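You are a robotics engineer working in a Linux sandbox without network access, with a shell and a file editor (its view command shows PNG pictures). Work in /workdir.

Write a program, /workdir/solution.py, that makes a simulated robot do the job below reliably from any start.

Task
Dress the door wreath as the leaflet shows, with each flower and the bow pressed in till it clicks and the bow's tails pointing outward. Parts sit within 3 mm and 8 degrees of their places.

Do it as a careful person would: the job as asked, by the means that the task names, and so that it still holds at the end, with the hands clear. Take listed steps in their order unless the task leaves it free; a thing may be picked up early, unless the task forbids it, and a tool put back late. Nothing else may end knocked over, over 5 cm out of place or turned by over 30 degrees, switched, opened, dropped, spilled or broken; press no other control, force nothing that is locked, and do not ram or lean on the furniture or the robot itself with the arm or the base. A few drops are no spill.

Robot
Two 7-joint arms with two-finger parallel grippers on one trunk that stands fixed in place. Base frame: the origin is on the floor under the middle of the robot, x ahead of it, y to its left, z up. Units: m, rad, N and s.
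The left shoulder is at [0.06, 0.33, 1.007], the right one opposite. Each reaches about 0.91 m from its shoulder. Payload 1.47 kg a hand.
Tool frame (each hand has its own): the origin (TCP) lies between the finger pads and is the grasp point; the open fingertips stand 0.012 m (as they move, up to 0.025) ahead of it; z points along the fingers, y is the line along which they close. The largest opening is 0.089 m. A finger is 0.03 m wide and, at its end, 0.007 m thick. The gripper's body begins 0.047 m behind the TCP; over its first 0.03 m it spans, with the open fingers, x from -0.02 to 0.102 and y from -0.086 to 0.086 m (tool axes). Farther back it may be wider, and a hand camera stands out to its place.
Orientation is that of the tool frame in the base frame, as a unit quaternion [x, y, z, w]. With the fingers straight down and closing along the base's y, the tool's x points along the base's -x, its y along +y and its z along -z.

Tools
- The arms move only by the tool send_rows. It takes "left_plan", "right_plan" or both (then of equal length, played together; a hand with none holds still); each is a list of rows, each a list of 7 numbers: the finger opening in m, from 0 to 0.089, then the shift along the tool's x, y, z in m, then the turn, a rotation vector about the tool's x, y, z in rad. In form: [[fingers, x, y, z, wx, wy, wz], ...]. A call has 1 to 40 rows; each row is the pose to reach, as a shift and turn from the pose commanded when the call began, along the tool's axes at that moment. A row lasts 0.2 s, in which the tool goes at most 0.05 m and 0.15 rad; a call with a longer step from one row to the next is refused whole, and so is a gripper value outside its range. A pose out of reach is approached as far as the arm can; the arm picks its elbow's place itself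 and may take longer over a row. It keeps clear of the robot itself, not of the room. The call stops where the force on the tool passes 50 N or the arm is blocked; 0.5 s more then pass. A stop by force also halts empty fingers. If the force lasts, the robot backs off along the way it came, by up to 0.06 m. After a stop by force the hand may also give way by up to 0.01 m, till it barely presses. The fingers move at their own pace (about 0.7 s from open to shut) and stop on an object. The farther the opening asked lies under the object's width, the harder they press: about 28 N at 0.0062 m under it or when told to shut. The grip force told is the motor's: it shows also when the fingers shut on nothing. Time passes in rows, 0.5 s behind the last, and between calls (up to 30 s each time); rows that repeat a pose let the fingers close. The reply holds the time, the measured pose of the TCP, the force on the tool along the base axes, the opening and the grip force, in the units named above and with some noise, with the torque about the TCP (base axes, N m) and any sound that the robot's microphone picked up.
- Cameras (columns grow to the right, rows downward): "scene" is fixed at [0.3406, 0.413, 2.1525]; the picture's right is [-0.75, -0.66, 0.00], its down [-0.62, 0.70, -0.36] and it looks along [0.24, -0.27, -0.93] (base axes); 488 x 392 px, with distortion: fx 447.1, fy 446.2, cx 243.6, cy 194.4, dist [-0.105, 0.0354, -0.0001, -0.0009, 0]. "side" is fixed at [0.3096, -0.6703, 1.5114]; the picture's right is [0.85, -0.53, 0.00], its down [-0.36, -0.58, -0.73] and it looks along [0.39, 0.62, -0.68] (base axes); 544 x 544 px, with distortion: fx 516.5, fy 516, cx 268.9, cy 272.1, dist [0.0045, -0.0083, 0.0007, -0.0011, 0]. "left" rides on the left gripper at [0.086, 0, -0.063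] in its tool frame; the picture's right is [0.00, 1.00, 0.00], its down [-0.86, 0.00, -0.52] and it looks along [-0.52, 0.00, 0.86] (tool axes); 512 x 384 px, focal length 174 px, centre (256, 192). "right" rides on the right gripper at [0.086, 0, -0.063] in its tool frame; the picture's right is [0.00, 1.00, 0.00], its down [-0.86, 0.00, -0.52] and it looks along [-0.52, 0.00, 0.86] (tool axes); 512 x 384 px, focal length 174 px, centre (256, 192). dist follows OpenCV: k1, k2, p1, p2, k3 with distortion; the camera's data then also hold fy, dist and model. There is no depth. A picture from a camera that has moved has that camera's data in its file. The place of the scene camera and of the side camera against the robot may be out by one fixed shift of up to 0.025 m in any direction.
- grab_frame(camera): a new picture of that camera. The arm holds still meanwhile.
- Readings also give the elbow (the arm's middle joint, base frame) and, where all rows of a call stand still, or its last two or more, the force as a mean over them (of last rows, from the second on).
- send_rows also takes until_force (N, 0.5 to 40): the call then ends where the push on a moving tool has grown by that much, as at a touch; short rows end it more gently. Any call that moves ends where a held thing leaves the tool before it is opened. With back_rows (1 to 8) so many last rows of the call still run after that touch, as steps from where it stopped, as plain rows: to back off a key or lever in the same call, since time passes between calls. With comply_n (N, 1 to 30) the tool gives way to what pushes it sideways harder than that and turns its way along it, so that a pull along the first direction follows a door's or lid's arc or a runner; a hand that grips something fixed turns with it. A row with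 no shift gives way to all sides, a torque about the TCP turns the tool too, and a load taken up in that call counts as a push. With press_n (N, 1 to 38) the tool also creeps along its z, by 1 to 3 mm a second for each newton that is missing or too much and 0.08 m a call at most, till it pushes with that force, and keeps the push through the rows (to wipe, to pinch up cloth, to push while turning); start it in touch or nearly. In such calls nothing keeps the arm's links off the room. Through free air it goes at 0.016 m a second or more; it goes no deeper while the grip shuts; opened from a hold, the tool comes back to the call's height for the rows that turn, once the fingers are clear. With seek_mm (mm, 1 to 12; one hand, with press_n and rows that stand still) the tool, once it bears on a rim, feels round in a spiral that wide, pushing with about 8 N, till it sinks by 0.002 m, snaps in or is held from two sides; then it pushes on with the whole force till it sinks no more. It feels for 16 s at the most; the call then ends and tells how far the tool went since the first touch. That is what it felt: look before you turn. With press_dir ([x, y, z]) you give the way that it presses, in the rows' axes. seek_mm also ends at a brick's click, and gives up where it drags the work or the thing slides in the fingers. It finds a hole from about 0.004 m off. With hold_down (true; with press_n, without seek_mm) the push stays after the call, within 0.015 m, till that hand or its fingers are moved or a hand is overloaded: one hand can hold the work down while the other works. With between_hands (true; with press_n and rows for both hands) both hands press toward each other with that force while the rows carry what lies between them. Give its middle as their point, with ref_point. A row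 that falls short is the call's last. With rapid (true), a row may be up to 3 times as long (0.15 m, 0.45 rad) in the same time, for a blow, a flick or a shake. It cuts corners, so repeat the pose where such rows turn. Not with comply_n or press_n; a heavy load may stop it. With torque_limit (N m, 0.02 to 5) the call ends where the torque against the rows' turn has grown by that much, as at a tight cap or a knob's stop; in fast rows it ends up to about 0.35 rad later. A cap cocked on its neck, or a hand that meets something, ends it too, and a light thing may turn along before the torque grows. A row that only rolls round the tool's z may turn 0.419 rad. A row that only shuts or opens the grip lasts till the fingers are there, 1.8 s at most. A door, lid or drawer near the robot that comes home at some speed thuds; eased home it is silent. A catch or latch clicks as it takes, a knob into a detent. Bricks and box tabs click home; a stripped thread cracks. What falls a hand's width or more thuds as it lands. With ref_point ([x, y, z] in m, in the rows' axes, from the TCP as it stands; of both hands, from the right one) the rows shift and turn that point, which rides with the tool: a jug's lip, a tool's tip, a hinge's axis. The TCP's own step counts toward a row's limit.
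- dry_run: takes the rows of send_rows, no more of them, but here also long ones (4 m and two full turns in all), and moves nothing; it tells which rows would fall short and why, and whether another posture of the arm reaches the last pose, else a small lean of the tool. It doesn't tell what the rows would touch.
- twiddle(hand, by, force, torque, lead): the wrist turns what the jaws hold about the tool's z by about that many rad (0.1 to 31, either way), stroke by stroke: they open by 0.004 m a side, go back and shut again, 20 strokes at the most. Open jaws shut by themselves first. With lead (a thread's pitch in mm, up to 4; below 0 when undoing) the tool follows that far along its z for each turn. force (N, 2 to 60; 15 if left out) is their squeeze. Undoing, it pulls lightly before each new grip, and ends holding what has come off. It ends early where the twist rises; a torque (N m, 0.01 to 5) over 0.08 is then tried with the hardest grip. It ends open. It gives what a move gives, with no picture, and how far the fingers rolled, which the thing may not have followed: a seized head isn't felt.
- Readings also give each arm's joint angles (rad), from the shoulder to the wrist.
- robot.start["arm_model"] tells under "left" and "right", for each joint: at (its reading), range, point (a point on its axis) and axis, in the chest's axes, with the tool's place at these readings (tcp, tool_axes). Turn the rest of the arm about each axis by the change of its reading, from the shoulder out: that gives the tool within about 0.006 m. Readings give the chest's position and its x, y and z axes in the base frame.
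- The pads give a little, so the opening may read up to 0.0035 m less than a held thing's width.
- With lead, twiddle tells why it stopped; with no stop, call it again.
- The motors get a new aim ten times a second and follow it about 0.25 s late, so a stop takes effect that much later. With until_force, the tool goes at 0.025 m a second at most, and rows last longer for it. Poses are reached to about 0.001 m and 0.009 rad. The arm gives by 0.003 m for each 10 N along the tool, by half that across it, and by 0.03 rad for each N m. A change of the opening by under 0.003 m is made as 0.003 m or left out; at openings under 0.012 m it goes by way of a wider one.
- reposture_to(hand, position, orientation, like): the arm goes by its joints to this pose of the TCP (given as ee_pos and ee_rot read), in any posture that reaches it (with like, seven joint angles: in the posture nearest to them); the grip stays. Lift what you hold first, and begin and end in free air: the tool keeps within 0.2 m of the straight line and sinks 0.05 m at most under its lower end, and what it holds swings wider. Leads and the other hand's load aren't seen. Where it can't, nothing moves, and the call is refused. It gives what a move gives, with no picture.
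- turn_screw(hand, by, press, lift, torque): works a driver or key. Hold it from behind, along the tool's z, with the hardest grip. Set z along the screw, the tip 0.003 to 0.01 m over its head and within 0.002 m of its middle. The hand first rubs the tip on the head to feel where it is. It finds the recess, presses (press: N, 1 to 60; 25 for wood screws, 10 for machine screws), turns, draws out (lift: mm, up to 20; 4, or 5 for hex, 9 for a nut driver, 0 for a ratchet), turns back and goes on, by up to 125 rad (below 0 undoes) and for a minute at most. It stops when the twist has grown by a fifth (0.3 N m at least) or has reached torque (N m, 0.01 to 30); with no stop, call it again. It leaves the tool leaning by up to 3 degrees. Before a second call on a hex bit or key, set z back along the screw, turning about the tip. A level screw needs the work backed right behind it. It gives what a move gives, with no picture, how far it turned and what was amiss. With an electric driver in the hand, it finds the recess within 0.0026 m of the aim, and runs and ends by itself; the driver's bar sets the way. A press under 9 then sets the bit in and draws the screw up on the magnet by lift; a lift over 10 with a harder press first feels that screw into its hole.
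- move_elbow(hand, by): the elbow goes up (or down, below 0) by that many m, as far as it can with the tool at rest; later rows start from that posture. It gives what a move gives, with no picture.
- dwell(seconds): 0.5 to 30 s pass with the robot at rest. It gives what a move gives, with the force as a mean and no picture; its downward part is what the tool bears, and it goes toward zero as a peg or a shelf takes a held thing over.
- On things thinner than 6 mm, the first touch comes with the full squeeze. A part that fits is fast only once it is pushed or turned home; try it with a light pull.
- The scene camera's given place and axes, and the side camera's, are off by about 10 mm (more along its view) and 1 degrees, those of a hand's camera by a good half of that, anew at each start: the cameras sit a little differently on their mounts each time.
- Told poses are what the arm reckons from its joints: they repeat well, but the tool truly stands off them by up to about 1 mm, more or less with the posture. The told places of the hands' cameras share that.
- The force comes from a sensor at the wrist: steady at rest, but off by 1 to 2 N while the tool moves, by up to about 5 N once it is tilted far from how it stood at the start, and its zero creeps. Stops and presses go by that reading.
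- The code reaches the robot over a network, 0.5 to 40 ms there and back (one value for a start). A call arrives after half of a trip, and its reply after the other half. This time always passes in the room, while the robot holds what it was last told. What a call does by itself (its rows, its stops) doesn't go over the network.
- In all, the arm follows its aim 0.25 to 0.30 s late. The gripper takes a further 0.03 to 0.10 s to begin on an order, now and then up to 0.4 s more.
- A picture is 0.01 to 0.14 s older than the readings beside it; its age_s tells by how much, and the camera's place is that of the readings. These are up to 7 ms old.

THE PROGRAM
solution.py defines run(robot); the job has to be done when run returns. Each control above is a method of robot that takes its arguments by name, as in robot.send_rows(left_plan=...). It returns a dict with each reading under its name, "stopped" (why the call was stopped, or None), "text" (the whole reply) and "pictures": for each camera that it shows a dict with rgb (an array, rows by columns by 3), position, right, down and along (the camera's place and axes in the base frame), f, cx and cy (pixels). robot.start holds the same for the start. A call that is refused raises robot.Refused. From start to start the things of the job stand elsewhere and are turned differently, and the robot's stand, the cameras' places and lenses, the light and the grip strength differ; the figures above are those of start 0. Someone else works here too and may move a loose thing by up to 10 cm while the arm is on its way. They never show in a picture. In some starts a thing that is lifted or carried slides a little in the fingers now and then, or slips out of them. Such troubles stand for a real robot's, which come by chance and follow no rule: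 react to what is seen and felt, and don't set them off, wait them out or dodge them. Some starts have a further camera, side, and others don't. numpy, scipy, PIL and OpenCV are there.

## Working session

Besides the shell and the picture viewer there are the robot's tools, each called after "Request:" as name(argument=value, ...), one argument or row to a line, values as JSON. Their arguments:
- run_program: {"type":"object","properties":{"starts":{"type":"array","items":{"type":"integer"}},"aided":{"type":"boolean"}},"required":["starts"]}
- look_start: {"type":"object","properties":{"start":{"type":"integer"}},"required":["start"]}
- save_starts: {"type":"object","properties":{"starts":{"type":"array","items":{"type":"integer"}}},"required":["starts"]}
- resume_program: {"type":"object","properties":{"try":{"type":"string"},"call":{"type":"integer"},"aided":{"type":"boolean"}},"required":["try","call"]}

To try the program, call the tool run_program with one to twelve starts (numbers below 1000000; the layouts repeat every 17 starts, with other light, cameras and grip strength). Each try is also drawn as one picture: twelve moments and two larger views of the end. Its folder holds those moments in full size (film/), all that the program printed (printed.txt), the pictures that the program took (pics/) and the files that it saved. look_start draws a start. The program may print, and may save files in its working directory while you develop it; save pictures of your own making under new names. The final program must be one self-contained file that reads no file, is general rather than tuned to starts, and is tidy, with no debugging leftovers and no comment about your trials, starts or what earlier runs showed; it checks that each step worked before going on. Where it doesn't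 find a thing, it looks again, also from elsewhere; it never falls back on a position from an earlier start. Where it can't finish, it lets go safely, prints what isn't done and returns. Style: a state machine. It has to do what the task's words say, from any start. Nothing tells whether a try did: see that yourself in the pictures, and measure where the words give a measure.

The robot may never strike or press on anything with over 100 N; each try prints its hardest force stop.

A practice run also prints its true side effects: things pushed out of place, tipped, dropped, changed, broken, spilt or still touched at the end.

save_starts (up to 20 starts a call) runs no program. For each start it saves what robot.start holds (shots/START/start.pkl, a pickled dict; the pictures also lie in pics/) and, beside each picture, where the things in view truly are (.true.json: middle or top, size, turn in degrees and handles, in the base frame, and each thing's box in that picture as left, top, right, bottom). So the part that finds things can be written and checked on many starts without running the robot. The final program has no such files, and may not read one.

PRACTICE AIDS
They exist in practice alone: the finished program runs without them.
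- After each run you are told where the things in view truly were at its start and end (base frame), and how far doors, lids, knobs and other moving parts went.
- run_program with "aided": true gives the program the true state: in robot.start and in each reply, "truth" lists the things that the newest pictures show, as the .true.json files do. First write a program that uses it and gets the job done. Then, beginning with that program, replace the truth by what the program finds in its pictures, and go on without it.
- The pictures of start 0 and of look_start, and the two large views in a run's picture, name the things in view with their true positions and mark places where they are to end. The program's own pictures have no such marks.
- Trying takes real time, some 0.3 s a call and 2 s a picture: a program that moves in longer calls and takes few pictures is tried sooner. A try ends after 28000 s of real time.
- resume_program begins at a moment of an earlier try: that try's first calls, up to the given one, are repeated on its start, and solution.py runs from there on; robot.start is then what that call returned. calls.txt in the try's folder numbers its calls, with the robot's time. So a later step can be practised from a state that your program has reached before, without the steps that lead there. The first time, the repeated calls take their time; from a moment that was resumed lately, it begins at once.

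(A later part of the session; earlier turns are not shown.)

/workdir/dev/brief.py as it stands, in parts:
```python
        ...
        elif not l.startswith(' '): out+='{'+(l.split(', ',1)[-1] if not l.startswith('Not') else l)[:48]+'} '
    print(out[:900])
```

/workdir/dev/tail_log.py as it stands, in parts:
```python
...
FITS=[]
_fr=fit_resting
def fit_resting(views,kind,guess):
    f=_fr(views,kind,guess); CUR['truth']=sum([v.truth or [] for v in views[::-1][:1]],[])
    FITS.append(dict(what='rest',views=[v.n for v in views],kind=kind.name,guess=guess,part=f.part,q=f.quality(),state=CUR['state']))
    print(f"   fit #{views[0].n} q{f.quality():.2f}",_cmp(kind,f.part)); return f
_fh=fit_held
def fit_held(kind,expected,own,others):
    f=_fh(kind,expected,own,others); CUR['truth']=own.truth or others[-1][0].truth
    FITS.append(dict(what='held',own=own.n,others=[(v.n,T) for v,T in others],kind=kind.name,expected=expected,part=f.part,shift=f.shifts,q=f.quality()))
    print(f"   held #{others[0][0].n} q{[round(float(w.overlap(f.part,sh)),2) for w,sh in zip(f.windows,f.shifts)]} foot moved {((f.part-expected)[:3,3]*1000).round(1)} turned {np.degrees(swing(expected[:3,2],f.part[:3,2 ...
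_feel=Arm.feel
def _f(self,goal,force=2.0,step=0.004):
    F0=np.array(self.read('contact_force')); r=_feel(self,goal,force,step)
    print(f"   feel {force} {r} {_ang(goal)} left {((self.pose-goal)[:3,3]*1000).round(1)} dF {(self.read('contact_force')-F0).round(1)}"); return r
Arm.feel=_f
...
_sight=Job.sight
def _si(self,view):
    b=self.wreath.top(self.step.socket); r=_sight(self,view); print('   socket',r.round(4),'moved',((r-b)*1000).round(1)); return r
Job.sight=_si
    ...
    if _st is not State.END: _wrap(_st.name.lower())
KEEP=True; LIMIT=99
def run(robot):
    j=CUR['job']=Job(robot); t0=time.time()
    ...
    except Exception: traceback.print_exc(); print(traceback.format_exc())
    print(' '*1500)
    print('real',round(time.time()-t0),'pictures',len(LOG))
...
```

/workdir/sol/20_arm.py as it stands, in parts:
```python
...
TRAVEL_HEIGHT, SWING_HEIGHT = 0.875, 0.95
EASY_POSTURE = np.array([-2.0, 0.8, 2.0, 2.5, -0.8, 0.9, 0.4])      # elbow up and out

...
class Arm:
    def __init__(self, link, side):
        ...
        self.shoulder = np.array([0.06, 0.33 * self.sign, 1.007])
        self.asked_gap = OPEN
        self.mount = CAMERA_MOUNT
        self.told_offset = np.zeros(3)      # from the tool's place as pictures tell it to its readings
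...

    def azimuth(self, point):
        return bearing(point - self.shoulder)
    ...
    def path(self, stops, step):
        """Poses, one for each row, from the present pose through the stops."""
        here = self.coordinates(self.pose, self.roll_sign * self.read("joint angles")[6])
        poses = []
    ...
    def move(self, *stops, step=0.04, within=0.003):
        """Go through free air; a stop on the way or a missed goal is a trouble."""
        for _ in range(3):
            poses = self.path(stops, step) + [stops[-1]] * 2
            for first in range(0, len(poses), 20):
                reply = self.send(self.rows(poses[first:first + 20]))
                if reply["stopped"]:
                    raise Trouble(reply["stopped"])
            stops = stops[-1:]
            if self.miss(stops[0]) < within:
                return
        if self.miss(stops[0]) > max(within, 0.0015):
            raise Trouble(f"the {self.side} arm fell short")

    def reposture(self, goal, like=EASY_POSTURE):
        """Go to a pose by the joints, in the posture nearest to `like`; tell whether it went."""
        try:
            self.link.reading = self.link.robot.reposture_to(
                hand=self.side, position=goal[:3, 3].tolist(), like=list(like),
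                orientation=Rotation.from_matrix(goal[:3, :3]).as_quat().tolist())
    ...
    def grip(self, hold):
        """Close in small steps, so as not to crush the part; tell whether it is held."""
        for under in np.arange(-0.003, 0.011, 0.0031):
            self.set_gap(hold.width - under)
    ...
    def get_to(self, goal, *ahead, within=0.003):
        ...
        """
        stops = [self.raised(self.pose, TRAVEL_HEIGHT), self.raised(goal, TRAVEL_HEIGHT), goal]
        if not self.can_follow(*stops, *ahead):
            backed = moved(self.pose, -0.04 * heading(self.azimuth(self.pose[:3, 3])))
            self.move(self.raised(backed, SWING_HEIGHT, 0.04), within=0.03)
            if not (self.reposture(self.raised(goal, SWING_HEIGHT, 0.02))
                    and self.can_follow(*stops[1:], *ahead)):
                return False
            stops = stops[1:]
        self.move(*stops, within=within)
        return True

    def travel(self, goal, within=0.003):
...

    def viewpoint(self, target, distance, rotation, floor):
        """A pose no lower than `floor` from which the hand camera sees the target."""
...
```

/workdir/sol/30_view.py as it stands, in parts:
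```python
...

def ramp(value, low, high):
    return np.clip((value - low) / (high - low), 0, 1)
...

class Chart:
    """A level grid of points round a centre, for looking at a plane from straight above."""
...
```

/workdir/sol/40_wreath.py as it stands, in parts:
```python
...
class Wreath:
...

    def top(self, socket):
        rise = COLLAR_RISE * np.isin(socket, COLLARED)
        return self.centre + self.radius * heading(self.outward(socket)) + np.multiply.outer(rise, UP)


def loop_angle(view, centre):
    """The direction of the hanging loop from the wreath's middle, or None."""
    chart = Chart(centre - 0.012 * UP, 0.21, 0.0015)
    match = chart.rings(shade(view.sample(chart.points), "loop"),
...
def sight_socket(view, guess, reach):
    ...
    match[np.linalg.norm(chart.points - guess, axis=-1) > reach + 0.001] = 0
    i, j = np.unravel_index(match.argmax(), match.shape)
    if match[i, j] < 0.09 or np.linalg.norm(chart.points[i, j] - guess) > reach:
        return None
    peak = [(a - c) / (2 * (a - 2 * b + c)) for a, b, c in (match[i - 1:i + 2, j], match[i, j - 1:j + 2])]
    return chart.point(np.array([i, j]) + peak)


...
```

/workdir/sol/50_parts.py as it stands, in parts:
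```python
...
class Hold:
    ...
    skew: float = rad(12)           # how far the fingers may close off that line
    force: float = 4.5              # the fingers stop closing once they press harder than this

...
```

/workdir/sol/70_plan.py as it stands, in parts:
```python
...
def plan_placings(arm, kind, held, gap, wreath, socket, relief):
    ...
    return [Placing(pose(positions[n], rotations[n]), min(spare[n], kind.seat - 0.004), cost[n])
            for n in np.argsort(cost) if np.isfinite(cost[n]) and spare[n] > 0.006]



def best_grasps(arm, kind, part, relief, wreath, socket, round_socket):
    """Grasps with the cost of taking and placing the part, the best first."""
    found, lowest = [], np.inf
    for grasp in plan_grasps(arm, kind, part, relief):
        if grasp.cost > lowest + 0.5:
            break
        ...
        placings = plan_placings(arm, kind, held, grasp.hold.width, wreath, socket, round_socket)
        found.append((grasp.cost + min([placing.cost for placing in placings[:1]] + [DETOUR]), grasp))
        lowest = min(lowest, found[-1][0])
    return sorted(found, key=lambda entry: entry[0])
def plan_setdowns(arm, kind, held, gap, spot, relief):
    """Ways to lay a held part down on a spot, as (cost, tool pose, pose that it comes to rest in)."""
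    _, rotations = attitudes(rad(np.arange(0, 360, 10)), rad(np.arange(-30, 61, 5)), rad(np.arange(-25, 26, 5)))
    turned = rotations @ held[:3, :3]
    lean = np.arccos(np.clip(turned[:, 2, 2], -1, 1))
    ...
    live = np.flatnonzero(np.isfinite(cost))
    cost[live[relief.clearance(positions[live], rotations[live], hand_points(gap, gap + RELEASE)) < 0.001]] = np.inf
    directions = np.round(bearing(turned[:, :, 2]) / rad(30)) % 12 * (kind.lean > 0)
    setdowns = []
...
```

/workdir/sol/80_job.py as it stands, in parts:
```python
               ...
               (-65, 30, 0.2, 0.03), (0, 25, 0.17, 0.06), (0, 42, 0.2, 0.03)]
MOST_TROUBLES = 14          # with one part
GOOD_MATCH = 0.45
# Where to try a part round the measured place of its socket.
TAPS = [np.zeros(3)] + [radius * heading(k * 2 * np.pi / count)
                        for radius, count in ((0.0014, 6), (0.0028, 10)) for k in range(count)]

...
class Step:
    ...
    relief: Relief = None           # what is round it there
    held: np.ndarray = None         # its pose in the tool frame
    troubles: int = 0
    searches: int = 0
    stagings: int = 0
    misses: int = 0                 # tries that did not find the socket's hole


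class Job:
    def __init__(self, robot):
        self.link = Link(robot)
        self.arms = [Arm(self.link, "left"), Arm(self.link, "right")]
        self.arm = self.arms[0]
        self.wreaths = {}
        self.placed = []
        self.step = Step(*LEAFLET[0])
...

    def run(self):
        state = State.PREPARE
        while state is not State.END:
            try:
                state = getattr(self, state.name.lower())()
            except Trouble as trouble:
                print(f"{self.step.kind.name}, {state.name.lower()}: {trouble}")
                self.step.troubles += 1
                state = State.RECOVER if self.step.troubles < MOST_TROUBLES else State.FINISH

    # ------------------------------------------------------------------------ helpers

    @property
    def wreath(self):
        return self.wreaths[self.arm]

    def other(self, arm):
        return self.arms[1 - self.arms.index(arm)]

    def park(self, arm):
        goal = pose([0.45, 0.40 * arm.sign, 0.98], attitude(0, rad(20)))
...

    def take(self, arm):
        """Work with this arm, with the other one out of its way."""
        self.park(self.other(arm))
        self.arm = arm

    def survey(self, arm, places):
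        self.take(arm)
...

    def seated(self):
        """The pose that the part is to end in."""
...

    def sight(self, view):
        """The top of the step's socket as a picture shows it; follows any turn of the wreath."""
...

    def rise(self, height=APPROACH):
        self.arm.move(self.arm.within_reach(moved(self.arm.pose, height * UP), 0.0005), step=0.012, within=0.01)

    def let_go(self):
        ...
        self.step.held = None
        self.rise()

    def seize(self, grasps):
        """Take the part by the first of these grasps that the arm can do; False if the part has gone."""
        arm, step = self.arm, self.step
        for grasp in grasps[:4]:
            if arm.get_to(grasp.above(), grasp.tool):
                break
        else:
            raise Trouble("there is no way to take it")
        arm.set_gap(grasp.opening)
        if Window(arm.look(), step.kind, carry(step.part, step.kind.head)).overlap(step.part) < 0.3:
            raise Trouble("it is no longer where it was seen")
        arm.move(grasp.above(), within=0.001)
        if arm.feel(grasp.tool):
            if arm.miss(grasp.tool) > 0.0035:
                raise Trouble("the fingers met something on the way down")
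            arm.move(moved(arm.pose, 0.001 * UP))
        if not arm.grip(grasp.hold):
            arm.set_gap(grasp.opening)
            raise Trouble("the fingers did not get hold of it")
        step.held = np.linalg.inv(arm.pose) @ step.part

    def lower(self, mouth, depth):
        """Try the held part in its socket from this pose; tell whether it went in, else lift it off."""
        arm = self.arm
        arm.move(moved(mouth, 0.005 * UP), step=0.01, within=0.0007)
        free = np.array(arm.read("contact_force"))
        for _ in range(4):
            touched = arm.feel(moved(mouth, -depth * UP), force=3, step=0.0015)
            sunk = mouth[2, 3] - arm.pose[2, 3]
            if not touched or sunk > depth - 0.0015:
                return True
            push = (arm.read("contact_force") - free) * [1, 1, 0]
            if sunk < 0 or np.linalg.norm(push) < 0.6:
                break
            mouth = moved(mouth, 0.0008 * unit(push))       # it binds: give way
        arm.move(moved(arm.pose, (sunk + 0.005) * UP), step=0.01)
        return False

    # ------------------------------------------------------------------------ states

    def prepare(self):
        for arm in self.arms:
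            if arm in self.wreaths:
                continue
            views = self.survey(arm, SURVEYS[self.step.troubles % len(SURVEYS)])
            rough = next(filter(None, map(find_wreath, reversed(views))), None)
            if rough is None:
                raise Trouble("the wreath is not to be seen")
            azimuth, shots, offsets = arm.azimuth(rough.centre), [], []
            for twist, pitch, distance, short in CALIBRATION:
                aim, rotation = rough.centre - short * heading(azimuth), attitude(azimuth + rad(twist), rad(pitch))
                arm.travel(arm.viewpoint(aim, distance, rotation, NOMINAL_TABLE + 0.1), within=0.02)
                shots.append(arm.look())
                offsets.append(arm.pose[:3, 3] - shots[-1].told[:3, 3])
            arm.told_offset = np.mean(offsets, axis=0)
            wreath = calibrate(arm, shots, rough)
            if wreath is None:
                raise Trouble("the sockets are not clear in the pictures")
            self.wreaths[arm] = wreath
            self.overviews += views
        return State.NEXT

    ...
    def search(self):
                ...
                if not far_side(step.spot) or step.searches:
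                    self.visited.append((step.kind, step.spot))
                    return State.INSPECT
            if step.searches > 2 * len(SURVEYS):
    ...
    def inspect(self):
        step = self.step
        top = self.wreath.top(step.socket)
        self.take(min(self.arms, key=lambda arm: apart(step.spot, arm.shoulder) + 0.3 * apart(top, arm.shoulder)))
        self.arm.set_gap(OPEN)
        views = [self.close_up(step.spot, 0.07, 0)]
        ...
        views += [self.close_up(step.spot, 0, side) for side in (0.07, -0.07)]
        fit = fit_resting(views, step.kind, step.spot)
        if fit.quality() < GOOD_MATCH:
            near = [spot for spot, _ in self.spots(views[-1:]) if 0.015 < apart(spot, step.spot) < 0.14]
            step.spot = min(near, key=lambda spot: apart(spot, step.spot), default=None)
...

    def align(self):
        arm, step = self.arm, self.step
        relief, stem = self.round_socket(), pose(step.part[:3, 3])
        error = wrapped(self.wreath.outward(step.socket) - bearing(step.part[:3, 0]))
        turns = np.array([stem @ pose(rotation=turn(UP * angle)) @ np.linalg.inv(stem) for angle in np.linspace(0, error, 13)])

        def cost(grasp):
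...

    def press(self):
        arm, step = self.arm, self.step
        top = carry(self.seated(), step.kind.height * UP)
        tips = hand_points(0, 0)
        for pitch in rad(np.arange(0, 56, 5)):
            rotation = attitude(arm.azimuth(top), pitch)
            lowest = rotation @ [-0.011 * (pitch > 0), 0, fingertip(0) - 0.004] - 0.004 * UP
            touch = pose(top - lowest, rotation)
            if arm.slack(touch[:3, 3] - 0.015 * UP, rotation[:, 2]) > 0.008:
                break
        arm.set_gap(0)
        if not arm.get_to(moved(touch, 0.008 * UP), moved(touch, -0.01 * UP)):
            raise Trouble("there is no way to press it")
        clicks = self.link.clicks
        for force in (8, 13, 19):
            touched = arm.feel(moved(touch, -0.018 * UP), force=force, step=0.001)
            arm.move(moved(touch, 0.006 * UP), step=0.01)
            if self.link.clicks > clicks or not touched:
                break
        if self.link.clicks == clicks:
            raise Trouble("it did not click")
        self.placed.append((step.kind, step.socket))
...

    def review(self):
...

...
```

```bash
cd /workdir && cp -r sol sol_ctx3 && python - <<'EOF'
import re
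def sub(path,old,new):
    t=open(path).read(); assert t.count(old)==1,(path,old,t.count(old)); open(path,'w').write(t.replace(old,new))
A='sol/20_arm.py'
sub(A,'''        here = self.coordinates(self.pose, self.roll_sign * self.read("joint angles")[6])''',
'''        here = self.coordinates(self.pose, np.clip(self.roll_sign * self.read("joint angles")[6], -0.5, 0.5))''')
sub(A,'/ 0.13)','/ 0.12)')
sub(A,'''    def azimuth(self, point):''','''    @property
    def wrist_flipped(self):
        forearm_roll, wrist_bend = self.read("joint angles")[4:6]
        return wrist_bend < 0 or abs(forearm_roll) > 2.7

    def azimuth(self, point):''')
sub(A,'''        for _ in range(3):
            poses = self.path(stops, step) + [stops[-1]] * 2
            for first in range(0, len(poses), 20):
                reply = self.send(self.rows(poses[first:first + 20]))
                if reply["stopped"]:
                    raise Trouble(reply["stopped"])
            stops = stops[-1:]
            if self.miss(stops[0]) < within:
                return
        if self.miss(stops[0]) > max(within, 0.0015):
            raise Trouble(f"the {self.side} arm fell short")
''','''        goal = stops[-1]
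        for _ in range(3):
            poses = self.path(stops, step) + [goal] * 2
            for first in range(0, len(poses), 20):
                stretch = poses[first:first + 20]
                reply = self.send(self.rows(stretch))
                if reply["stopped"]:
                    raise Trouble(reply["stopped"])
                if self.miss(stretch[-1]) > 0.01:
                    break
            if not within < self.miss(goal) < 0.03:
                break
            stops = [goal]
        if self.miss(goal) > max(within, 0.0015):
            raise Trouble(f"the {self.side} arm fell short")
''')
sub(A,'''        for under in np.arange(-0.003, 0.011, 0.0031):''','''        for under in np.arange(-0.0026, 0.008, 0.0031):''')
sub(A,'''        stops = [self.raised(self.pose, TRAVEL_HEIGHT), self.raised(goal, TRAVEL_HEIGHT), goal]
        if not self.can_follow(*stops, *ahead):
            backed = moved(self.pose, -0.04 * heading(self.azimuth(self.pose[:3, 3])))
            self.move(self.raised(backed, SWING_HEIGHT, 0.04), within=0.03)
            if not (self.reposture(self.raised(goal, SWING_HEIGHT, 0.02))
                    and self.can_follow(*stops[1:], *ahead)):
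                return False
            stops = stops[1:]
        self.move(*stops, within=within)
        return True
''','''        def straight():
            stops = [self.raised(self.pose, TRAVEL_HEIGHT), self.raised(goal, TRAVEL_HEIGHT), goal]
            if not self.can_follow(*stops, *ahead):
                return False
            self.move(*stops, within=within)
            return True

        if not self.wrist_flipped and straight():
            return True
        backed = moved(self.pose, -0.04 * heading(self.azimuth(self.pose[:3, 3])))
        self.move(self.raised(backed, SWING_HEIGHT, 0.04), within=np.inf)
        if self.pose[2, 3] < TRAVEL_HEIGHT:
            return straight()
        return any(self.reposture(start) and straight() for start in (self.raised(goal, SWING_HEIGHT, 0.02), self.parking))
''')
sub(A,'''        self.asked_gap = OPEN
''','''        self.parking = pose([0.45, 0.40 * self.sign, 0.98], attitude(0, rad(20)))
        self.asked_gap = OPEN
''')
sub(A,'''    def viewpoint(self, target''','''    def park(self):
        if self.miss(self.parking) > 0.03:
            self.travel(self.parking, within=0.02)

    def viewpoint(self, target''')
sub(A,'''    def reposture(self, goal, like=EASY_POSTURE):
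        """Go to a pose by the joints, in the posture nearest to `like`; tell whether it went."""''','''    def reposture(self, goal):
        """Go to a pose by the joints, in an easy posture; tell whether it went."""''')
sub(A,'like=list(like)','like=EASY_POSTURE')
sub(A,'np.array([-2.0, 0.8, 2.0, 2.5, -0.8, 0.9, 0.4])','[-2.0, 0.8, 2.0, 2.5, -0.8, 0.9, 0.4]')

V='sol/30_view.py'
sub(V,'''class Chart:''','''def summit(image):
    """The row and column of an image's highest inner cell, to a fraction of a cell."""
    inner = image[1:-1, 1:-1]
    i, j = np.add(np.unravel_index(inner.argmax(), inner.shape), 1)
    fine = [(a - c) / min(2 * (a - 2 * b + c), -1e-9) for a, b, c in (image[i - 1:i + 2, j], image[i, j - 1:j + 2])]
    return np.array([i, j]) + np.clip(fine, -1, 1)


class Chart:''')
sub(V,'''def ramp(''','''LOOK_ALIKE = ({"red", "pink"}, {"yellow", "amber"}, {"green"}, {"purple"})


def ramp(''')
t=open(V).read().replace('}\n\n\nLOOK_ALIKE','}\nLOOK_ALIKE'); open(V,'w').write(t)
W='sol/40_wreath.py'
sub(W,'''    i, j = np.unravel_index(match.argmax(), match.shape)
    if match[i, j] < 0.09 or np.linalg.norm(chart.points[i, j] - guess) > reach:
        return None
    peak = [(a - c) / (2 * (a - 2 * b + c)) for a, b, c in (match[i - 1:i + 2, j], match[i, j - 1:j + 2])]
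    return chart.point(np.array([i, j]) + peak)
''','''    top = chart.point(summit(match))
    return top if match.max() > 0.09 and apart(top, guess) < reach else None
''')
sub(W,'''    def top(self, socket):
        rise = COLLAR_RISE * np.isin(socket, COLLARED)
        return self.centre + self.radius * heading(self.outward(socket)) + np.multiply.outer(rise, UP)
''','''    def top(self, socket):
        rise = COLLAR_RISE * np.isin(socket, COLLARED)
        return self.centre + self.radius * heading(self.outward(socket)) + np.multiply.outer(rise, UP)

    def seated(self, kind, socket):
        """The pose that a part ends in."""
        return pose(self.top(socket) - kind.seat * UP, turn(UP * self.outward(socket)))
''')
sub('sol/50_parts.py','force: float = 4.5 ','force: float = 4.0 ')
EOF
cat > sol/60_fit.py <<'EOF'


# ---------------------------------------------------------------------------- seeing parts

def spot_parts(view, kind, table):
    """Rough places of the heads of this kind that a picture shows, each with how clear it is."""
    chart = Chart([0.71, view.camera[1, 3], table + min(kind.head[2], 0.026)], (0.27, 0.4), 0.002)
    rgb = view.sample(chart.points)
    patch = shade(rgb, kind.colours[0])
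    match = chart.rings(patch, (0, 0.9 * kind.patch, 1.0), (kind.patch + 0.005, kind.patch + 0.012, -0.8))
    if kind is DAISY:               # its core or, from behind, its calyx among white petals
        tinted = 1 - shade(rgb, "white")
        calyx = chart.rings(shade(rgb, "green"), (0, 0.008, 0.6)) - chart.rings(tinted, (0.015, 0.025, 1.5))
        match = np.maximum(match - chart.rings(tinted, (0.009, 0.015, 0.6)), calyx)
    if kind.name.endswith("rose"):
        match -= chart.rings(shade(rgb, "red"), (0, 0.02, 1.0))
    peaks = np.argwhere((match == cv2.dilate(match, np.ones((21, 21)))) & (match > 0.24))
    return [(chart.point(peak), match[tuple(peak)]) for peak in peaks]


def smoothed(image, blur):
    return cv2.GaussianBlur(image, (0, 0), blur)


class Window:
    """A square cut from a picture round a part, for matching the part's outline.

    Poses are taken in `frame`: the base frame, or the tool frame of a hand that holds the part.
    `beside` lists other parts, with their poses, whose colours are not to be taken for this one's.
    """
    HALF, CELL, FINE = 52, 0.001, 4

    def __init__(self, view, kind, centre, frame=np.eye(4), stem_only=False, beside=()):
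        camera = view.camera
        sight = carry(frame, centre) - camera[:3, 3]
        camera = pose(camera[:3, 3], turn(swing(camera[:3, 2], unit(sight))) @ camera[:3, :3])
        self.kind, self.depth, self.stem_only = kind, np.linalg.norm(sight), stem_only
        self.from_frame = np.linalg.inv(camera) @ frame
        self.v, self.u = (np.mgrid[-self.HALF:self.HALF, -self.HALF:self.HALF] + 0.5) * self.CELL
        self.rgb = view.sample(carry(camera, np.dstack([self.u, self.v, np.full_like(self.u, self.depth)])))
        self.seen = np.dstack([shade(self.rgb, colour) for colour in kind.colours])
        hidden = cv2.dilate(cv2.erode(blackness(self.rgb), np.ones((2, 2))), np.ones((4, 4)))
        self.weight = np.dstack([1 - hidden] * len(kind.colours))
        self.weight[..., 0] *= not stem_only
        for (other, part), (n, colour) in product(beside, enumerate(kind.colours)):
            if any({colour, other.colours[0]} <= group for group in LOOK_ALIKE):
                self.weight[..., n] *= 1 - cv2.dilate(self.outline([other.points], part), disc(3))

    def paint(self, pieces, part):
        """Convex pieces as the camera would see them, each in the layer that it names."""
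        local = self.from_frame @ part
        canvas = np.zeros((2 * self.HALF * self.FINE,) * 2 + (3,), np.uint8)
        pieces = [(carry(local, points), layer) for points, layer in pieces]
        for points, layer in sorted(pieces, key=lambda piece: -np.linalg.norm(piece[0].mean(0))):
            cells = points[:, :2] / np.maximum(points[:, 2:], 0.01) * self.depth / self.CELL + self.HALF
            hull = cv2.convexHull(np.round(8 * (cells * self.FINE - 0.5)).astype(np.int32))
            cv2.fillConvexPoly(canvas, hull, [255 * (layer == k) for k in range(3)], cv2.LINE_8, 3)
        return cv2.resize(canvas, (2 * self.HALF,) * 2, interpolation=cv2.INTER_AREA) * np.float32(1 / 255)

    def outline(self, bodies, part=np.eye(4)):
        return self.paint([(np.array(points), 0) for points in bodies], part)[..., 0]

    def draw(self, part):
        return self.paint(self.kind.pieces, part)[..., :len(self.kind.colours)]

    def errors(self, part, blur):
        return smoothed((self.draw(part) - self.seen) * self.weight, blur).ravel()

    def overlap(self, part):
        """How well, from 0 to 1, the drawn part and the colours in and near it agree."""
        drawn = self.draw(part)
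        near = cv2.dilate(drawn, np.ones((9, 9))).reshape(drawn.shape) * self.weight
        return np.sum(np.minimum(drawn, self.seen) * near) / (np.sum(np.maximum(drawn, self.seen) * near) + 1)

    def texture(self):
        """The fine pattern of light and dark, evened out for the lighting."""
        grey = np.log(self.rgb.sum(-1) + 0.1)
        detail = smoothed(grey, 0.7) - smoothed(grey, 2.5)
        return detail / np.sqrt(smoothed(detail ** 2, 4) + 1e-4)

    def ray(self):
        """A point of the part, with the camera's place and the plane square to its sight of that point."""
        point, patch = (0.016 * UP, 0.016) if self.stem_only else (self.kind.head, self.kind.patch)
        colour = (self.seen * self.weight)[..., int(self.stem_only)] ** 2
        if self.kind is DAISY and not self.stem_only:
            colour = colour * cv2.blur(shade(self.rgb, "white"), (25, 25)) ** 3
        middle = np.zeros(2)
        for margin in (0.02, 0.012, 0.006, 0.004):
            mass = colour * (np.hypot(self.u - middle[0], self.v - middle[1]) < patch + margin) + 1e-9
            middle = np.array([np.sum(mass * self.u), np.sum(mass * self.v)]) / mass.sum()
        camera = np.linalg.inv(self.from_frame)
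        line = camera[:3, :3] @ unit(np.r_[middle, self.depth])
        return point, camera[:3, 3], np.eye(3) - np.outer(line, line)


class Fit:
    """A part's pose as matched to some windows."""

    def __init__(self, windows, part):
        self.windows, self.part, self.kind = windows, part, windows[0].kind

    def errors(self, blur):
        return np.concatenate([window.errors(self.part, blur) for window in self.windows])

    def misfit(self, blur=1.5):
        return float(np.sum(self.errors(blur) ** 2))

    def overlaps(self):
        return np.array([window.overlap(self.part) for window in self.windows])

    def nudged(self, shift=(0, 0, 0), spin=(0, 0, 0)):
        """The fit with the part moved along, and turned about, its own axes at its head."""
        head = pose(self.kind.head)
        return Fit(self.windows, self.part @ head @ pose(shift, turn(spin)) @ np.linalg.inv(head))

    def refined(self, blurs, tilting=True):
        """A better fit nearby, by one damped Gauss-Newton step for each blur."""
        def tried(change):
            return fit.nudged(change[:3], change[3:])

        steps = np.diag([0.0006] * 3 + [0.035] * 3)[[True] * 3 + [tilting] * 2 + [not self.kind.round]]
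        fit = self
        for blur in blurs:
            slopes = np.array([tried(step / 2).errors(blur) - tried(-step / 2).errors(blur) for step in steps])
            change = np.linalg.solve(slopes @ slopes.T + 0.01 * np.eye(len(steps)), -slopes @ fit.errors(blur))
            change *= 8 / max(8, np.abs(change).max())
            fit = min((tried(share * change @ steps) for share in (0, 0.5, 1, 2)), key=lambda f: f.misfit(blur))
        return fit


def best_fit(open_windows, kind, guess, rotations, tilting=True):
    """Match a part whose head is near `guess`, starting from the likeliest of these rotations."""
    def at_guess(rotation):
        return pose(guess - rotation @ kind.head, rotation)

    def on_rays(rotation):
        pulls = [(eye - rotation @ point, plane) for point, eye, plane in rays]
        pulls.append((at_guess(rotation)[:3, 3], 0.01 * np.eye(3)))
        foot = np.linalg.solve(sum(plane for _, plane in pulls), sum(plane @ point for point, plane in pulls))
        return pose(foot, rotation)

    rays = [window.ray() for window in open_windows(guess)]
    windows = open_windows(carry(on_rays(rotations[0]), kind.head))
    trials = [Fit(windows, place(rotation)) for place in (on_rays, at_guess) for rotation in rotations]
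    trials = sorted(trials, key=lambda trial: trial.misfit(2.5))[:3] + trials[:1]
    best = min((trial.refined((2.5, 2.5, 1.5), tilting) for trial in trials), key=Fit.misfit)
    return best.refined((1.5, 0.8, 0.8, 0.8), tilting)


SPINS = [turn(UP * angle) for angle in np.arange(16) * np.pi / 8]


def upright_turns(kind):
    if kind is COLLAR:
        return [turn(UP * angle) for angle in np.arange(5) * 2 * np.pi / 35]
    return SPINS[:1] if kind.round else SPINS


def resting_turns(kind):
    """Rotations in which a part may have come to rest."""
    leans = {COLLAR: [], BOW: [BOW.lean, -rad(70), np.pi]}.get(kind, [kind.lean])
    flipped = [turn([np.pi, 0, 0])] if kind.round else []
    return upright_turns(kind) + flipped + [spin @ turn([0, lean, 0]) for lean in leans for spin in SPINS]


def fit_resting(views, kind, guess, beside, tilting=True):
    """Match a part that lies or stands near `guess`; a slight tilt counts only if it shows clearly."""
    fit = best_fit(lambda head: [Window(view, kind, head, beside=beside) for view in views], kind, guess,
                   resting_turns(kind) if tilting else upright_turns(kind), tilting)
    if tilting and tilt(fit.part) < rad(22):
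        righting = fit.part[:3, :3].T @ swing(fit.part[:3, 2], UP)
        upright = fit.nudged(spin=righting).refined((0.8, 0.8), tilting=False)
        if upright.misfit(0.8) < 1.3 * fit.misfit(0.8):
            return upright
    return fit


def on_fingers(view, tool, gap, kind):
    """The tool's pose, shifted across the line of sight to where a picture shows its fingers."""
    blade = [(0.011, 0), (0.0138, -0.0012), (0.015, -0.004), (0.015, -0.045)], 0.007
    rib = [(0.003, -0.008), (0.009, -0.014), (0.009, -0.045)], 0.012
    tip = fingertip(gap)
    fingers = [[(edge * x, side * (gap / 2 + y), tip + z) for x, z in profile for y in (0, thick) for edge in (1, -1)]
               for profile, thick in (blade, rib) for side in (1, -1)]
    ends = list(product((-0.02, 0.02), (-gap / 2 - 0.016, gap / 2 + 0.016), (tip + 0.004, tip - 0.014)))
    for _ in range(3):
        window = Window(view, kind, tip * UP, tool)
        light = np.minimum(window.rgb.max(-1) + 0.5 * window.seen.max(-1), 0.7)
        edges = (smoothed(light, 1.5) - light) * cv2.erode(np.float32(light > 0), np.ones((9, 9)))
        drawn = window.outline(fingers)
        pattern = (smoothed(drawn, 0.6) - smoothed(drawn, 1.5)) * window.outline([ends])
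        down, right = summit(cv2.matchTemplate(edges, pattern[4:-4, 4:-4], cv2.TM_CCORR)) - 4
        tool = tool @ pose(0.9 * window.CELL * np.array([right, down, 0]) @ window.from_frame[:3, :3])
    return tool


def fit_held(kind, expected, gap, shots):
    """A held part's pose in the tool frame, and how well each picture agrees.

    `shots` pairs pictures, the holder's own first, with the holder's poses.  The other hand's
    camera sees petals edge-on, where they have no clear outline, so it goes by a flower's stem.
    """
    def open_windows(head):
        return [Window(view, kind, head, frame, stem_only=kind.round and view.arm is not shots[0][0].arm)
                for (view, _), frame in zip(shots, frames)]

    frames = [on_fingers(view, tool, gap, kind) for view, tool in shots]
    spins = (0,) if kind.round else (0, -0.3, 0.3)
    rotations = [turn([0, pitch, 0]) @ expected[:3, :3] @ turn(UP * spin)
                 for pitch in (0, -0.3, 0.3, -0.6, 0.6, -0.9, 0.9) for spin in spins]
    fit = best_fit(open_windows, kind, carry(expected, kind.head), rotations)
    return np.linalg.inv(shots[0][1]) @ frames[0] @ fit.part, fit.overlaps()


def likeness(kind, held, before, now):
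    """How alike, up to 1, a held part looks in two of the holder's pictures."""
    first, second = (Window(view, kind, carry(held, kind.head), view.tool) for view in (before, now))
    inside = cv2.erode(first.outline([points for points, _ in kind.pieces], held), np.ones((3, 3))) > 0.9
    one, other = first.texture()[inside], second.texture()[inside]
    return one @ other / (np.linalg.norm(one) * np.linalg.norm(other) + 1e-6)
EOF
python - <<'EOF'
def sub(path,old,new):
    t=open(path).read(); assert t.count(old)==1,(path,old,t.count(old)); open(path,'w').write(t.replace(old,new))
P='/workdir/sol/70_plan.py'
sub(P,'''spare[n] > 0.006]



def best''','''spare[n] > 0.006]


def stem_pitch(held):
    """The tool's pitch at which a held part stands most nearly upright."""
    return np.arctan2(held[0, 2], -held[2, 2])


def best''')
sub(P,'''        found.append((grasp.cost + min([placing.cost for placing in placings[:1]] + [DETOUR]), grasp))
''','''        least_tilt = abs(stem_pitch(held) - np.clip(stem_pitch(held), rad(-30), rad(60)))
        detour = DETOUR + 8 * ramp(least_tilt, rad(80), rad(120))       # beyond that it falls on its head
        found.append((grasp.cost + min([placing.cost for placing in placings[:1]] + [detour]), grasp))
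''')
sub(P,'''    _, rotations = attitudes(rad(np.arange(0, 360, 10)), rad(np.arange(-30, 61, 5)), rad(np.arange(-25, 26, 5)))
    turned''','''    _, rotations = attitudes(rad(np.arange(0, 360, 10)), rad(np.arange(-30, 66, 5)), rad(np.arange(-25, 26, 5)))
    turned''')
sub(P,'''    cost[live[relief.clearance(positions[live], rotations[live], hand_points(gap, gap + RELEASE)) < 0.001]] = np.inf
''','''    drop = np.maximum(0.002 - relief.clearance(positions[live], rotations[live], hand_points(gap, gap + RELEASE)), 0)
    positions[live, 2] += drop
    cost[live] += (drop / 0.004) ** 2
''')
EOF
sed -n '/^class Job/,/^    def run/p' sol/80_job.py >/dev/null; python - <<'EOF'
t=open('/workdir/sol/80_job.py').read()
def sub(old,new):
    global t
    assert t.count(old)==1,(old,t.count(old)); t=t.replace(old,new)
def between(a,b,new):
    global t
    i=t.index(a); j=t.index(b,i); t=t[:i]+new+t[j:]
sub('''MOST_TROUBLES = 14          # with one part
''','''MOST_STATES = 70            # to go through for one part
''')
sub('''TAPS = [np.zeros(3)] + [radius * heading(k * 2 * np.pi / count)
                        for radius, count in ((0.0014, 6), (0.0028, 10)) for k in range(count)]''',
'''TAPS = [radius * heading(k * 2 * np.pi / count) for radius, count in ((0.0014, 6), (0.0028, 12)) for k in range(count)]''')
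between('    held: np.ndarray = None ','class Job:','''    held: np.ndarray = None         # its pose in the tool frame
    portrait: View = None           # the holder's picture of it when that pose was measured
    states: int = 0
    troubles: int = 0
    searches: int = 0
    stagings: int = 0
    measurings: int = 0             # since it was picked
    taps: int = 0
    alignings: int = 0
    pressings: int = 0
    clicks: int = None              # how many had been heard before it went in


''')
between('    def run(self):','    # ------------------------------------------------------------------------ helpers','''    def run(self):
        state = State.PREPARE
        while state is not State.END:
            self.step.states += 1
            if self.step.states > MOST_STATES:
                state = State.FINISH
            try:
                state = getattr(self, state.name.lower())()
            except Trouble as trouble:
                print(f"{self.step.kind.name}, {state.name.lower()}: {trouble}")
                self.step.troubles += 1
                state = State.RECOVER

''')
between('    def park(self, arm):','    def take(','')
sub('''        self.park(self.other(arm))
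        self.arm = arm''','''        self.other(arm).park()
        self.arm = arm''')
between('    def seated(self):','    def sight(','''    def beside(self):
        return [(kind, self.wreath.seated(kind, socket)) for kind, socket in self.placed]

    def stands_in_socket(self, kind, socket, part):
        head = kind.head[2] * UP
        off = carry(part, head) - carry(self.wreath.seated(kind, socket), head)
        return np.linalg.norm(off[:2]) < 0.005 and abs(off[2]) < 0.006 and tilt(part) < rad(15)

    def tails_error(self):
        return wrapped(self.wreath.outward(self.step.socket) - bearing(self.step.part[:3, 0]))

''')
between('    def sight(','    def rise(','''    def sight(self, placing):
        """The top of the step's socket, seen with the hand turned as it will be; follows any turn of the wreath."""
        arm, socket = self.arm, self.step.socket
        lifted = moved(placing.tool, 0.045 * UP)
        slant = np.clip(attitude_angles(lifted[:3, :3])[1], rad(-5), rad(20))
        line = lifted[:3, :3] @ [-np.sin(slant), 0, np.cos(slant)]
        span = self.wreath.top(socket) - carry(lifted, CAMERA_MOUNT[:3, 3])
        arm.travel(arm.within_reach(moved(lifted, span - line * span[2] / line[2]), 0.004), within=0.01)
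        view = arm.look()
        filled = [socket for kind, socket in self.placed if kind is not COLLAR]
        rough = align_sockets(view, self.wreath, np.setdiff1d(np.arange(SOCKETS), filled), 0, 0.2, 0)
        top = sight_socket(view, rough.top(socket), 0.004)
        if top is None:
            raise Trouble("its socket is not to be seen")
        change = wrapped(bearing(top - self.wreath.centre) - self.wreath.outward(socket))
        for wreath in self.wreaths.values():
            wreath.angle += change
        return top

''')
sub('step=0.012, within=0.01)','step=0.012, within=np.inf)')
sub('''        step.held = np.linalg.inv(arm.pose) @ step.part
''','''        step.held, step.measurings = np.linalg.inv(arm.pose) @ step.part, 0
''')
between('    def lower(self','    # ------------------------------------------------------------------------ states','''    def lower(self, mouth, depth):
        """Try the held part in its socket from this pose; tell whether it went in, else lift it off."""
        arm = self.arm
        arm.move(moved(mouth, 0.004 * UP), step=0.01, within=0.0005)
        free = np.array(arm.read("contact_force"))
        for _ in range(4):
            touched = mouth[2, 3] - arm.pose[2, 3] < 0.003 and arm.feel(moved(mouth, -0.0035 * UP), 1.5, 0.0004)
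            touched = touched or arm.feel(moved(mouth, -depth * UP), 2.5, 0.0008)
            sunk = mouth[2, 3] - arm.pose[2, 3]
            if not touched:
                return True
            push = (arm.read("contact_force") - free) * [1, 1, 0]
            if sunk < 0 or np.linalg.norm(push) < 0.6:
                break
            mouth = moved(mouth, 0.0006 * unit(push))       # it binds: give way
        if sunk > 0.0055 and not self.has_slid(0.6):
            return True
        arm.move(moved(arm.pose, (sunk + 0.004) * UP), step=0.003)
        return False

    def has_slid(self, least_likeness):
        step = self.step
        return likeness(step.kind, step.held, step.portrait, self.arm.look()) < least_likeness

    def lay_down(self):
        """Lay the held part in the wreath's middle, turned so that it can be taken well."""
        arm, step = self.arm, self.step
        spot = self.wreath.centre - 0.02 * heading(arm.azimuth(self.wreath.centre))
        spot[2] = self.wreath.table + PLATE_HEIGHT
        relief = Relief(spot, self.wreath, self.placed)

        def whole_cost(setdown):
            cost, _, resting = setdown
            again = best_grasps(self.taker(spot), step.kind, resting, relief, self.wreath, step.socket, self.round_socket())
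            return cost + (again[0][0] if again else 3 * DETOUR)

        for _, tool, resting in sorted(plan_setdowns(arm, step.kind, step.held, arm.gap, spot, relief), key=whole_cost)[:4]:
            if arm.get_to(moved(tool, 0.02 * UP), tool):
                arm.feel(moved(tool, -0.002 * UP), step=0.001)
                self.let_go()
                step.spot = carry(resting, step.kind.head)
                return
        raise Trouble("there is no way to lay it down")

''')
sub('''    def survey(self, arm, places):''','''    def taker(self, spot):
        """The arm that is best placed to take a part from this spot to the step's socket."""
        top = self.wreath.top(self.step.socket)
        return min(self.arms, key=lambda arm: apart(spot, arm.shoulder) + 0.3 * apart(top, arm.shoulder))

    def survey(self, arm, places):''')
sub('''        top = self.wreath.top(step.socket)
        self.take(min(self.arms, key=lambda arm: apart(step.spot, arm.shoulder) + 0.3 * apart(top, arm.shoulder)))
''','''        self.take(self.taker(step.spot))
''')
sub('''        fit = fit_resting(views, step.kind, step.spot)
        if fit.quality() < GOOD_MATCH:
            near''','''        fit = fit_resting(views, step.kind, step.spot, self.beside())
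        if fit.overlaps().min() < GOOD_MATCH:
            near''')
sub('''        self.visited.append((step.kind, step.spot))
        step.relief = Relief''','''        if self.stands_in_socket(step.kind, step.socket, step.part):
            return State.CHECK
        self.visited.append((step.kind, step.spot))
        step.relief = Relief''')
between('''        self.rise()
        return State.MEASURE

    def measure''','    def align(','''        self.rise()
        return State.MEASURE if self.can_place() else State.STAGE

    def measure(self):
        arm, watcher, step = self.arm, self.other(self.arm), self.step
        step.measurings += 1
        if step.measurings > 4:
            return State.STAGE
        station = np.array([self.wreath.centre[0] - 0.12, 0.1 * arm.sign, self.wreath.table + 0.146])
        sight, dip = rad(70) * arm.sign, rad(22)
        eye = station - 0.15 * (np.cos(dip) * heading(sight) - np.sin(dip) * UP)
        rotation = attitude(sight, rad(61))
        raised = dip * (step.kind is not COLLAR)
        shots = []
        for turned in (attitude(sight, np.clip(stem_pitch(step.held) - raised, -rad(20), rad(20))),
                       attitude(sight - arm.sign * np.pi / 2, rad(15), -arm.sign * raised)):
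            arm.travel(pose(station - turned @ carry(step.held, step.kind.head), turned))
            if not shots:
                watcher.set_gap(0)
                watcher.travel(pose(eye - rotation @ CAMERA_MOUNT[:3, 3], rotation), within=0.01)
                step.portrait = arm.look()
                shots.append((step.portrait, step.portrait.tool))
            shots.append((watcher.look(), moved(arm.pose, self.wreaths[watcher].centre - self.wreath.centre)))
        held, overlaps = fit_held(step.kind, step.held, arm.gap, shots)
        watcher.park()
        if np.median(overlaps) > GOOD_MATCH:
            step.held = held
        if overlaps[1:].min() < GOOD_MATCH:
            raise Trouble("it is not clear how it sits in the fingers")
        return State.INSERT if self.can_place() else State.STAGE

    def stage(self):
        self.step.stagings += 1
        self.lay_down()
        return State.INSPECT

    def insert(self):
        arm, step = self.arm, self.step
        error = self.sight(self.placings()[0]) - self.wreath.top(step.socket)
        for placing in self.placings()[:4]:
            mouth = moved(placing.tool, error)
            if arm.get_to(moved(mouth, 0.025 * UP), moved(mouth, -placing.depth * UP)):
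                break
        else:
            raise Trouble("there is no way to its socket")
        arm.move(moved(mouth, 0.01 * UP), step=0.01)
        before, step.portrait = step.portrait, arm.look()
        if likeness(step.kind, step.held, before, step.portrait) < 0.42:
            raise Trouble("it has slid in the fingers on the way")
        step.clicks, offset = self.link.clicks, np.zeros(3)
        for _ in range(7):
            if self.lower(moved(mouth, offset), placing.depth):
                self.let_go()
                step.spot = carry(self.wreath.seated(step.kind, step.socket), step.kind.head)
                return State.CHECK
            if self.has_slid(0.75):
                raise Trouble("it has slid in the fingers at the socket")
            offset = TAPS[step.taps % len(TAPS)]
            step.taps += 1
        raise Trouble("it did not go into its socket")

    def check(self):
        step = self.step
        self.arm.set_gap(OPEN)
        views = [self.close_up(step.spot, 0.02, side) for side in (0.05, -0.05)]
        fit = fit_resting(views, step.kind, step.spot, self.beside(), tilting=False)
        if fit.overlaps().min() < GOOD_MATCH or not self.stands_in_socket(step.kind, step.socket, fit.part):
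            raise Trouble("it does not stand in its socket")
        step.part = fit.part
        if step.kind is BOW and abs(self.tails_error()) > rad(6 if step.pressings or step.alignings > 1 else 3):
            return State.ALIGN
        if step.kind is COLLAR or self.clicked():
            self.placed.append((step.kind, step.socket))
            return State.NEXT
        return State.PRESS

''')
sub('''    def beside(self):''','''    def can_place(self):
        """Whether the held part can go to its socket without being laid down and taken anew."""
        placings = self.placings()
        return bool(placings) and (placings[0].cost < DETOUR or self.step.stagings > 0)

    def clicked(self):
        return self.step.clicks is not None and self.link.clicks > self.step.clicks

    def beside(self):''')
sub('''        error = wrapped(self.wreath.outward(step.socket) - bearing(step.part[:3, 0]))
        turns = np.array([stem @ pose(rotation=turn(UP * angle)) @ np.linalg.inv(stem) for angle in np.linspace(0, error, 13)])
''','''        step.alignings += 1
        turns = np.array([stem @ pose(rotation=turn(UP * angle)) @ np.linalg.inv(stem)
                          for angle in np.linspace(0, self.tails_error(), 13)])
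''')
between('    def press(self):','def run(robot):','''    def press(self):
        arm, step = self.arm, self.step
        top = carry(self.wreath.seated(step.kind, step.socket), step.kind.height * UP)
        top[:2] = step.part[:2, 3]
        twist = self.wreath.angle if step.kind is BOW else arm.azimuth(top)      # between the bow's loops
        for pitch in rad(np.arange(0, 56, 5)):
            rotation = attitude(twist, pitch)
            lowest = rotation @ [-0.011 * (pitch > 0), 0, fingertip(0) - 0.004] - 0.004 * UP
            touch = pose(top - lowest, rotation)
            if arm.slack(touch[:3, 3] - 0.015 * UP, rotation[:, 2]) > 0.008:
                break
        arm.set_gap(0)
        if not arm.get_to(moved(touch, 0.008 * UP), moved(touch, -0.01 * UP)):
            raise Trouble("there is no way to press it")
        if step.clicks is None:
            step.clicks = self.link.clicks
        step.pressings += 1
        for force in (8, 11, 14):
            touched = arm.feel(moved(touch, -0.018 * UP), force, 0.001)
            arm.move(moved(touch, 0.006 * UP), step=0.01)
            if self.clicked() or not touched:
                break
        if not self.clicked():
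            raise Trouble("it did not click")
        if step.kind is BOW:
            return State.CHECK
        self.placed.append((step.kind, step.socket))
        return State.NEXT

    def review(self):
        self.arm.set_gap(OPEN)
        view = self.close_up(self.wreath.centre + 0.08 * UP, 0.02, 0)
        for kind, socket in self.placed:
            if kind is not COLLAR:
                head = carry(self.wreath.seated(kind, socket), kind.head)
                if not any(apart(spot, head) < 0.015 for spot, _ in spot_parts(view, kind, head[2] - 0.026)):
                    print(f"The last look does not show the {kind.name} on socket {socket} clearly.")
        return State.FINISH

    def recover(self):
        if len(self.wreaths) < len(self.arms):
            return State.PREPARE
        step = self.step
        if step.held is not None and not self.arm.holds():
            step.spot = carry(self.arm.pose @ step.held, step.kind.head)
            step.spot[2], step.held = self.wreath.table + 0.025, None
        self.other(self.arm).park()
        self.rise()
        if step.held is not None:
            return State.MEASURE
        return State.SEARCH if step.spot is None else State.INSPECT

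    def finish(self):
        tasks = [self.other(self.arm).park, self.arm.park]
        if self.step.held is not None and self.arm.holds():
            tasks.insert(1, self.lay_down)
        for task in tasks:
            try:
                task()
            except Trouble as trouble:
                print(f"While withdrawing: {trouble}")
        left = [f"{kind.name} on socket {socket}" for kind, socket in LEAFLET if (kind, socket) not in self.placed]
        print("Not done: " + ", ".join(left) if left else "The wreath is dressed.")
        return State.END


''')
open('/workdir/sol/80_job.py','w').write(t)

t=open('/workdir/dev/tail_log.py').read()
between('_fr=fit_resting','_feel=Arm.feel','''_fr=fit_resting
def fit_resting(views,kind,guess,beside,tilting=True):
    f=_fr(views,kind,guess,beside,tilting); CUR['truth']=views[-1].truth; q=f.overlaps().min()
    FITS.append(dict(what='rest',views=[v.n for v in views],kind=kind.name,guess=guess,part=f.part,q=q,state=CUR['state'],beside=[(k.name,p) for k,p in beside],tilting=tilting))
    print(f"   fit #{views[0].n} q{q:.2f}",_cmp(kind,f.part)); return f
_fh=fit_held
def fit_held(kind,expected,gap,shots):
    P,q=_fh(kind,expected,gap,shots); own=shots[0][0]; CUR['truth']=own.truth or shots[1][0].truth
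    FITS.append(dict(what='held',own=own.n,others=[(v.n,T) for v,T in shots[1:]],kind=kind.name,expected=expected,part=P,q=q.min(),gap=gap))
    print(f"   held #{own.n} q{[round(float(x),2) for x in q]} foot moved {((P-expected)[:3,3]*1000).round(1)} turned {np.degrees(swing(expected[:3,2],P[:3,2])).round()}",_cmp(kind,own.tool@P)); return P,q
_lk=likeness
def likeness(*a):
    r=_lk(*a); print(f"   like {r:.2f}"); return r
''')
sub('''def _si(self,view):
    b=self.wreath.top(self.step.socket); r=_sight(self,view)''','''def _si(self,placing):
    b=self.wreath.top(self.step.socket); r=_sight(self,placing)''')
sub('''dF {(self.read('contact_force')-F0).round(1)}"); return r''','''dF {(self.read('contact_force')-F0).round(1)}", (self.link.reading['stopped'] or '')[:150] if VERBOSE else ''); return r''')
sub("KEEP=True;","KEEP=True; VERBOSE=True;")
sub("' '*1500","' '*2500")
open('/workdir/dev/tail_log.py','w').write(t)
EOF
./mk.sh ""; awk 'length>120' sol/*.py | wc -l
```

```text
13
```

```bash
cd /workdir && python - <<'EOF'
t=open('/workdir/sol/80_job.py').read()
def sub(old,new):
    global t
    assert t.count(old)==1,(old,t.count(old)); t=t.replace(old,new)
sub('''        step = self.step
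        if step.held is not None and not self.arm.holds():''','''        step = self.step
        if (step.kind, step.socket) in self.placed:
            return State.FINISH
        if step.held is not None and not self.arm.holds():''')
sub('''        return State.SEARCH if step.spot is None else State.INSPECT
''','''        if self.clicked():          # it is fast now, and pulling at it would lift the wreath
            return State.CHECK
        return State.SEARCH if step.spot is None else State.INSPECT
''')
open('/workdir/sol/80_job.py','w').write(t)
t=open('/workdir/dev/brief.py').read()
sub('''x.startswith('feel 3'): out+='x' if 'True' in x else 'o \'''','''x.startswith('feel 1.5'): out+='x' if 'True' in x else '-'
        elif x.startswith('feel 2.5'): out+='X' if 'True' in x else 'o '
        elif x.startswith('like'): out+='L'+x[6:8]+x[8]+' \'''')
sub('''print(out[:900])''','''print(out[:700])''')
open('/workdir/dev/brief.py','w').write(t)
EOF
./mk.sh "LEAFLET[:]=[(PURPLE,5),(BOW,6),(DAISY,0)]"
```

```text
(no output)
```

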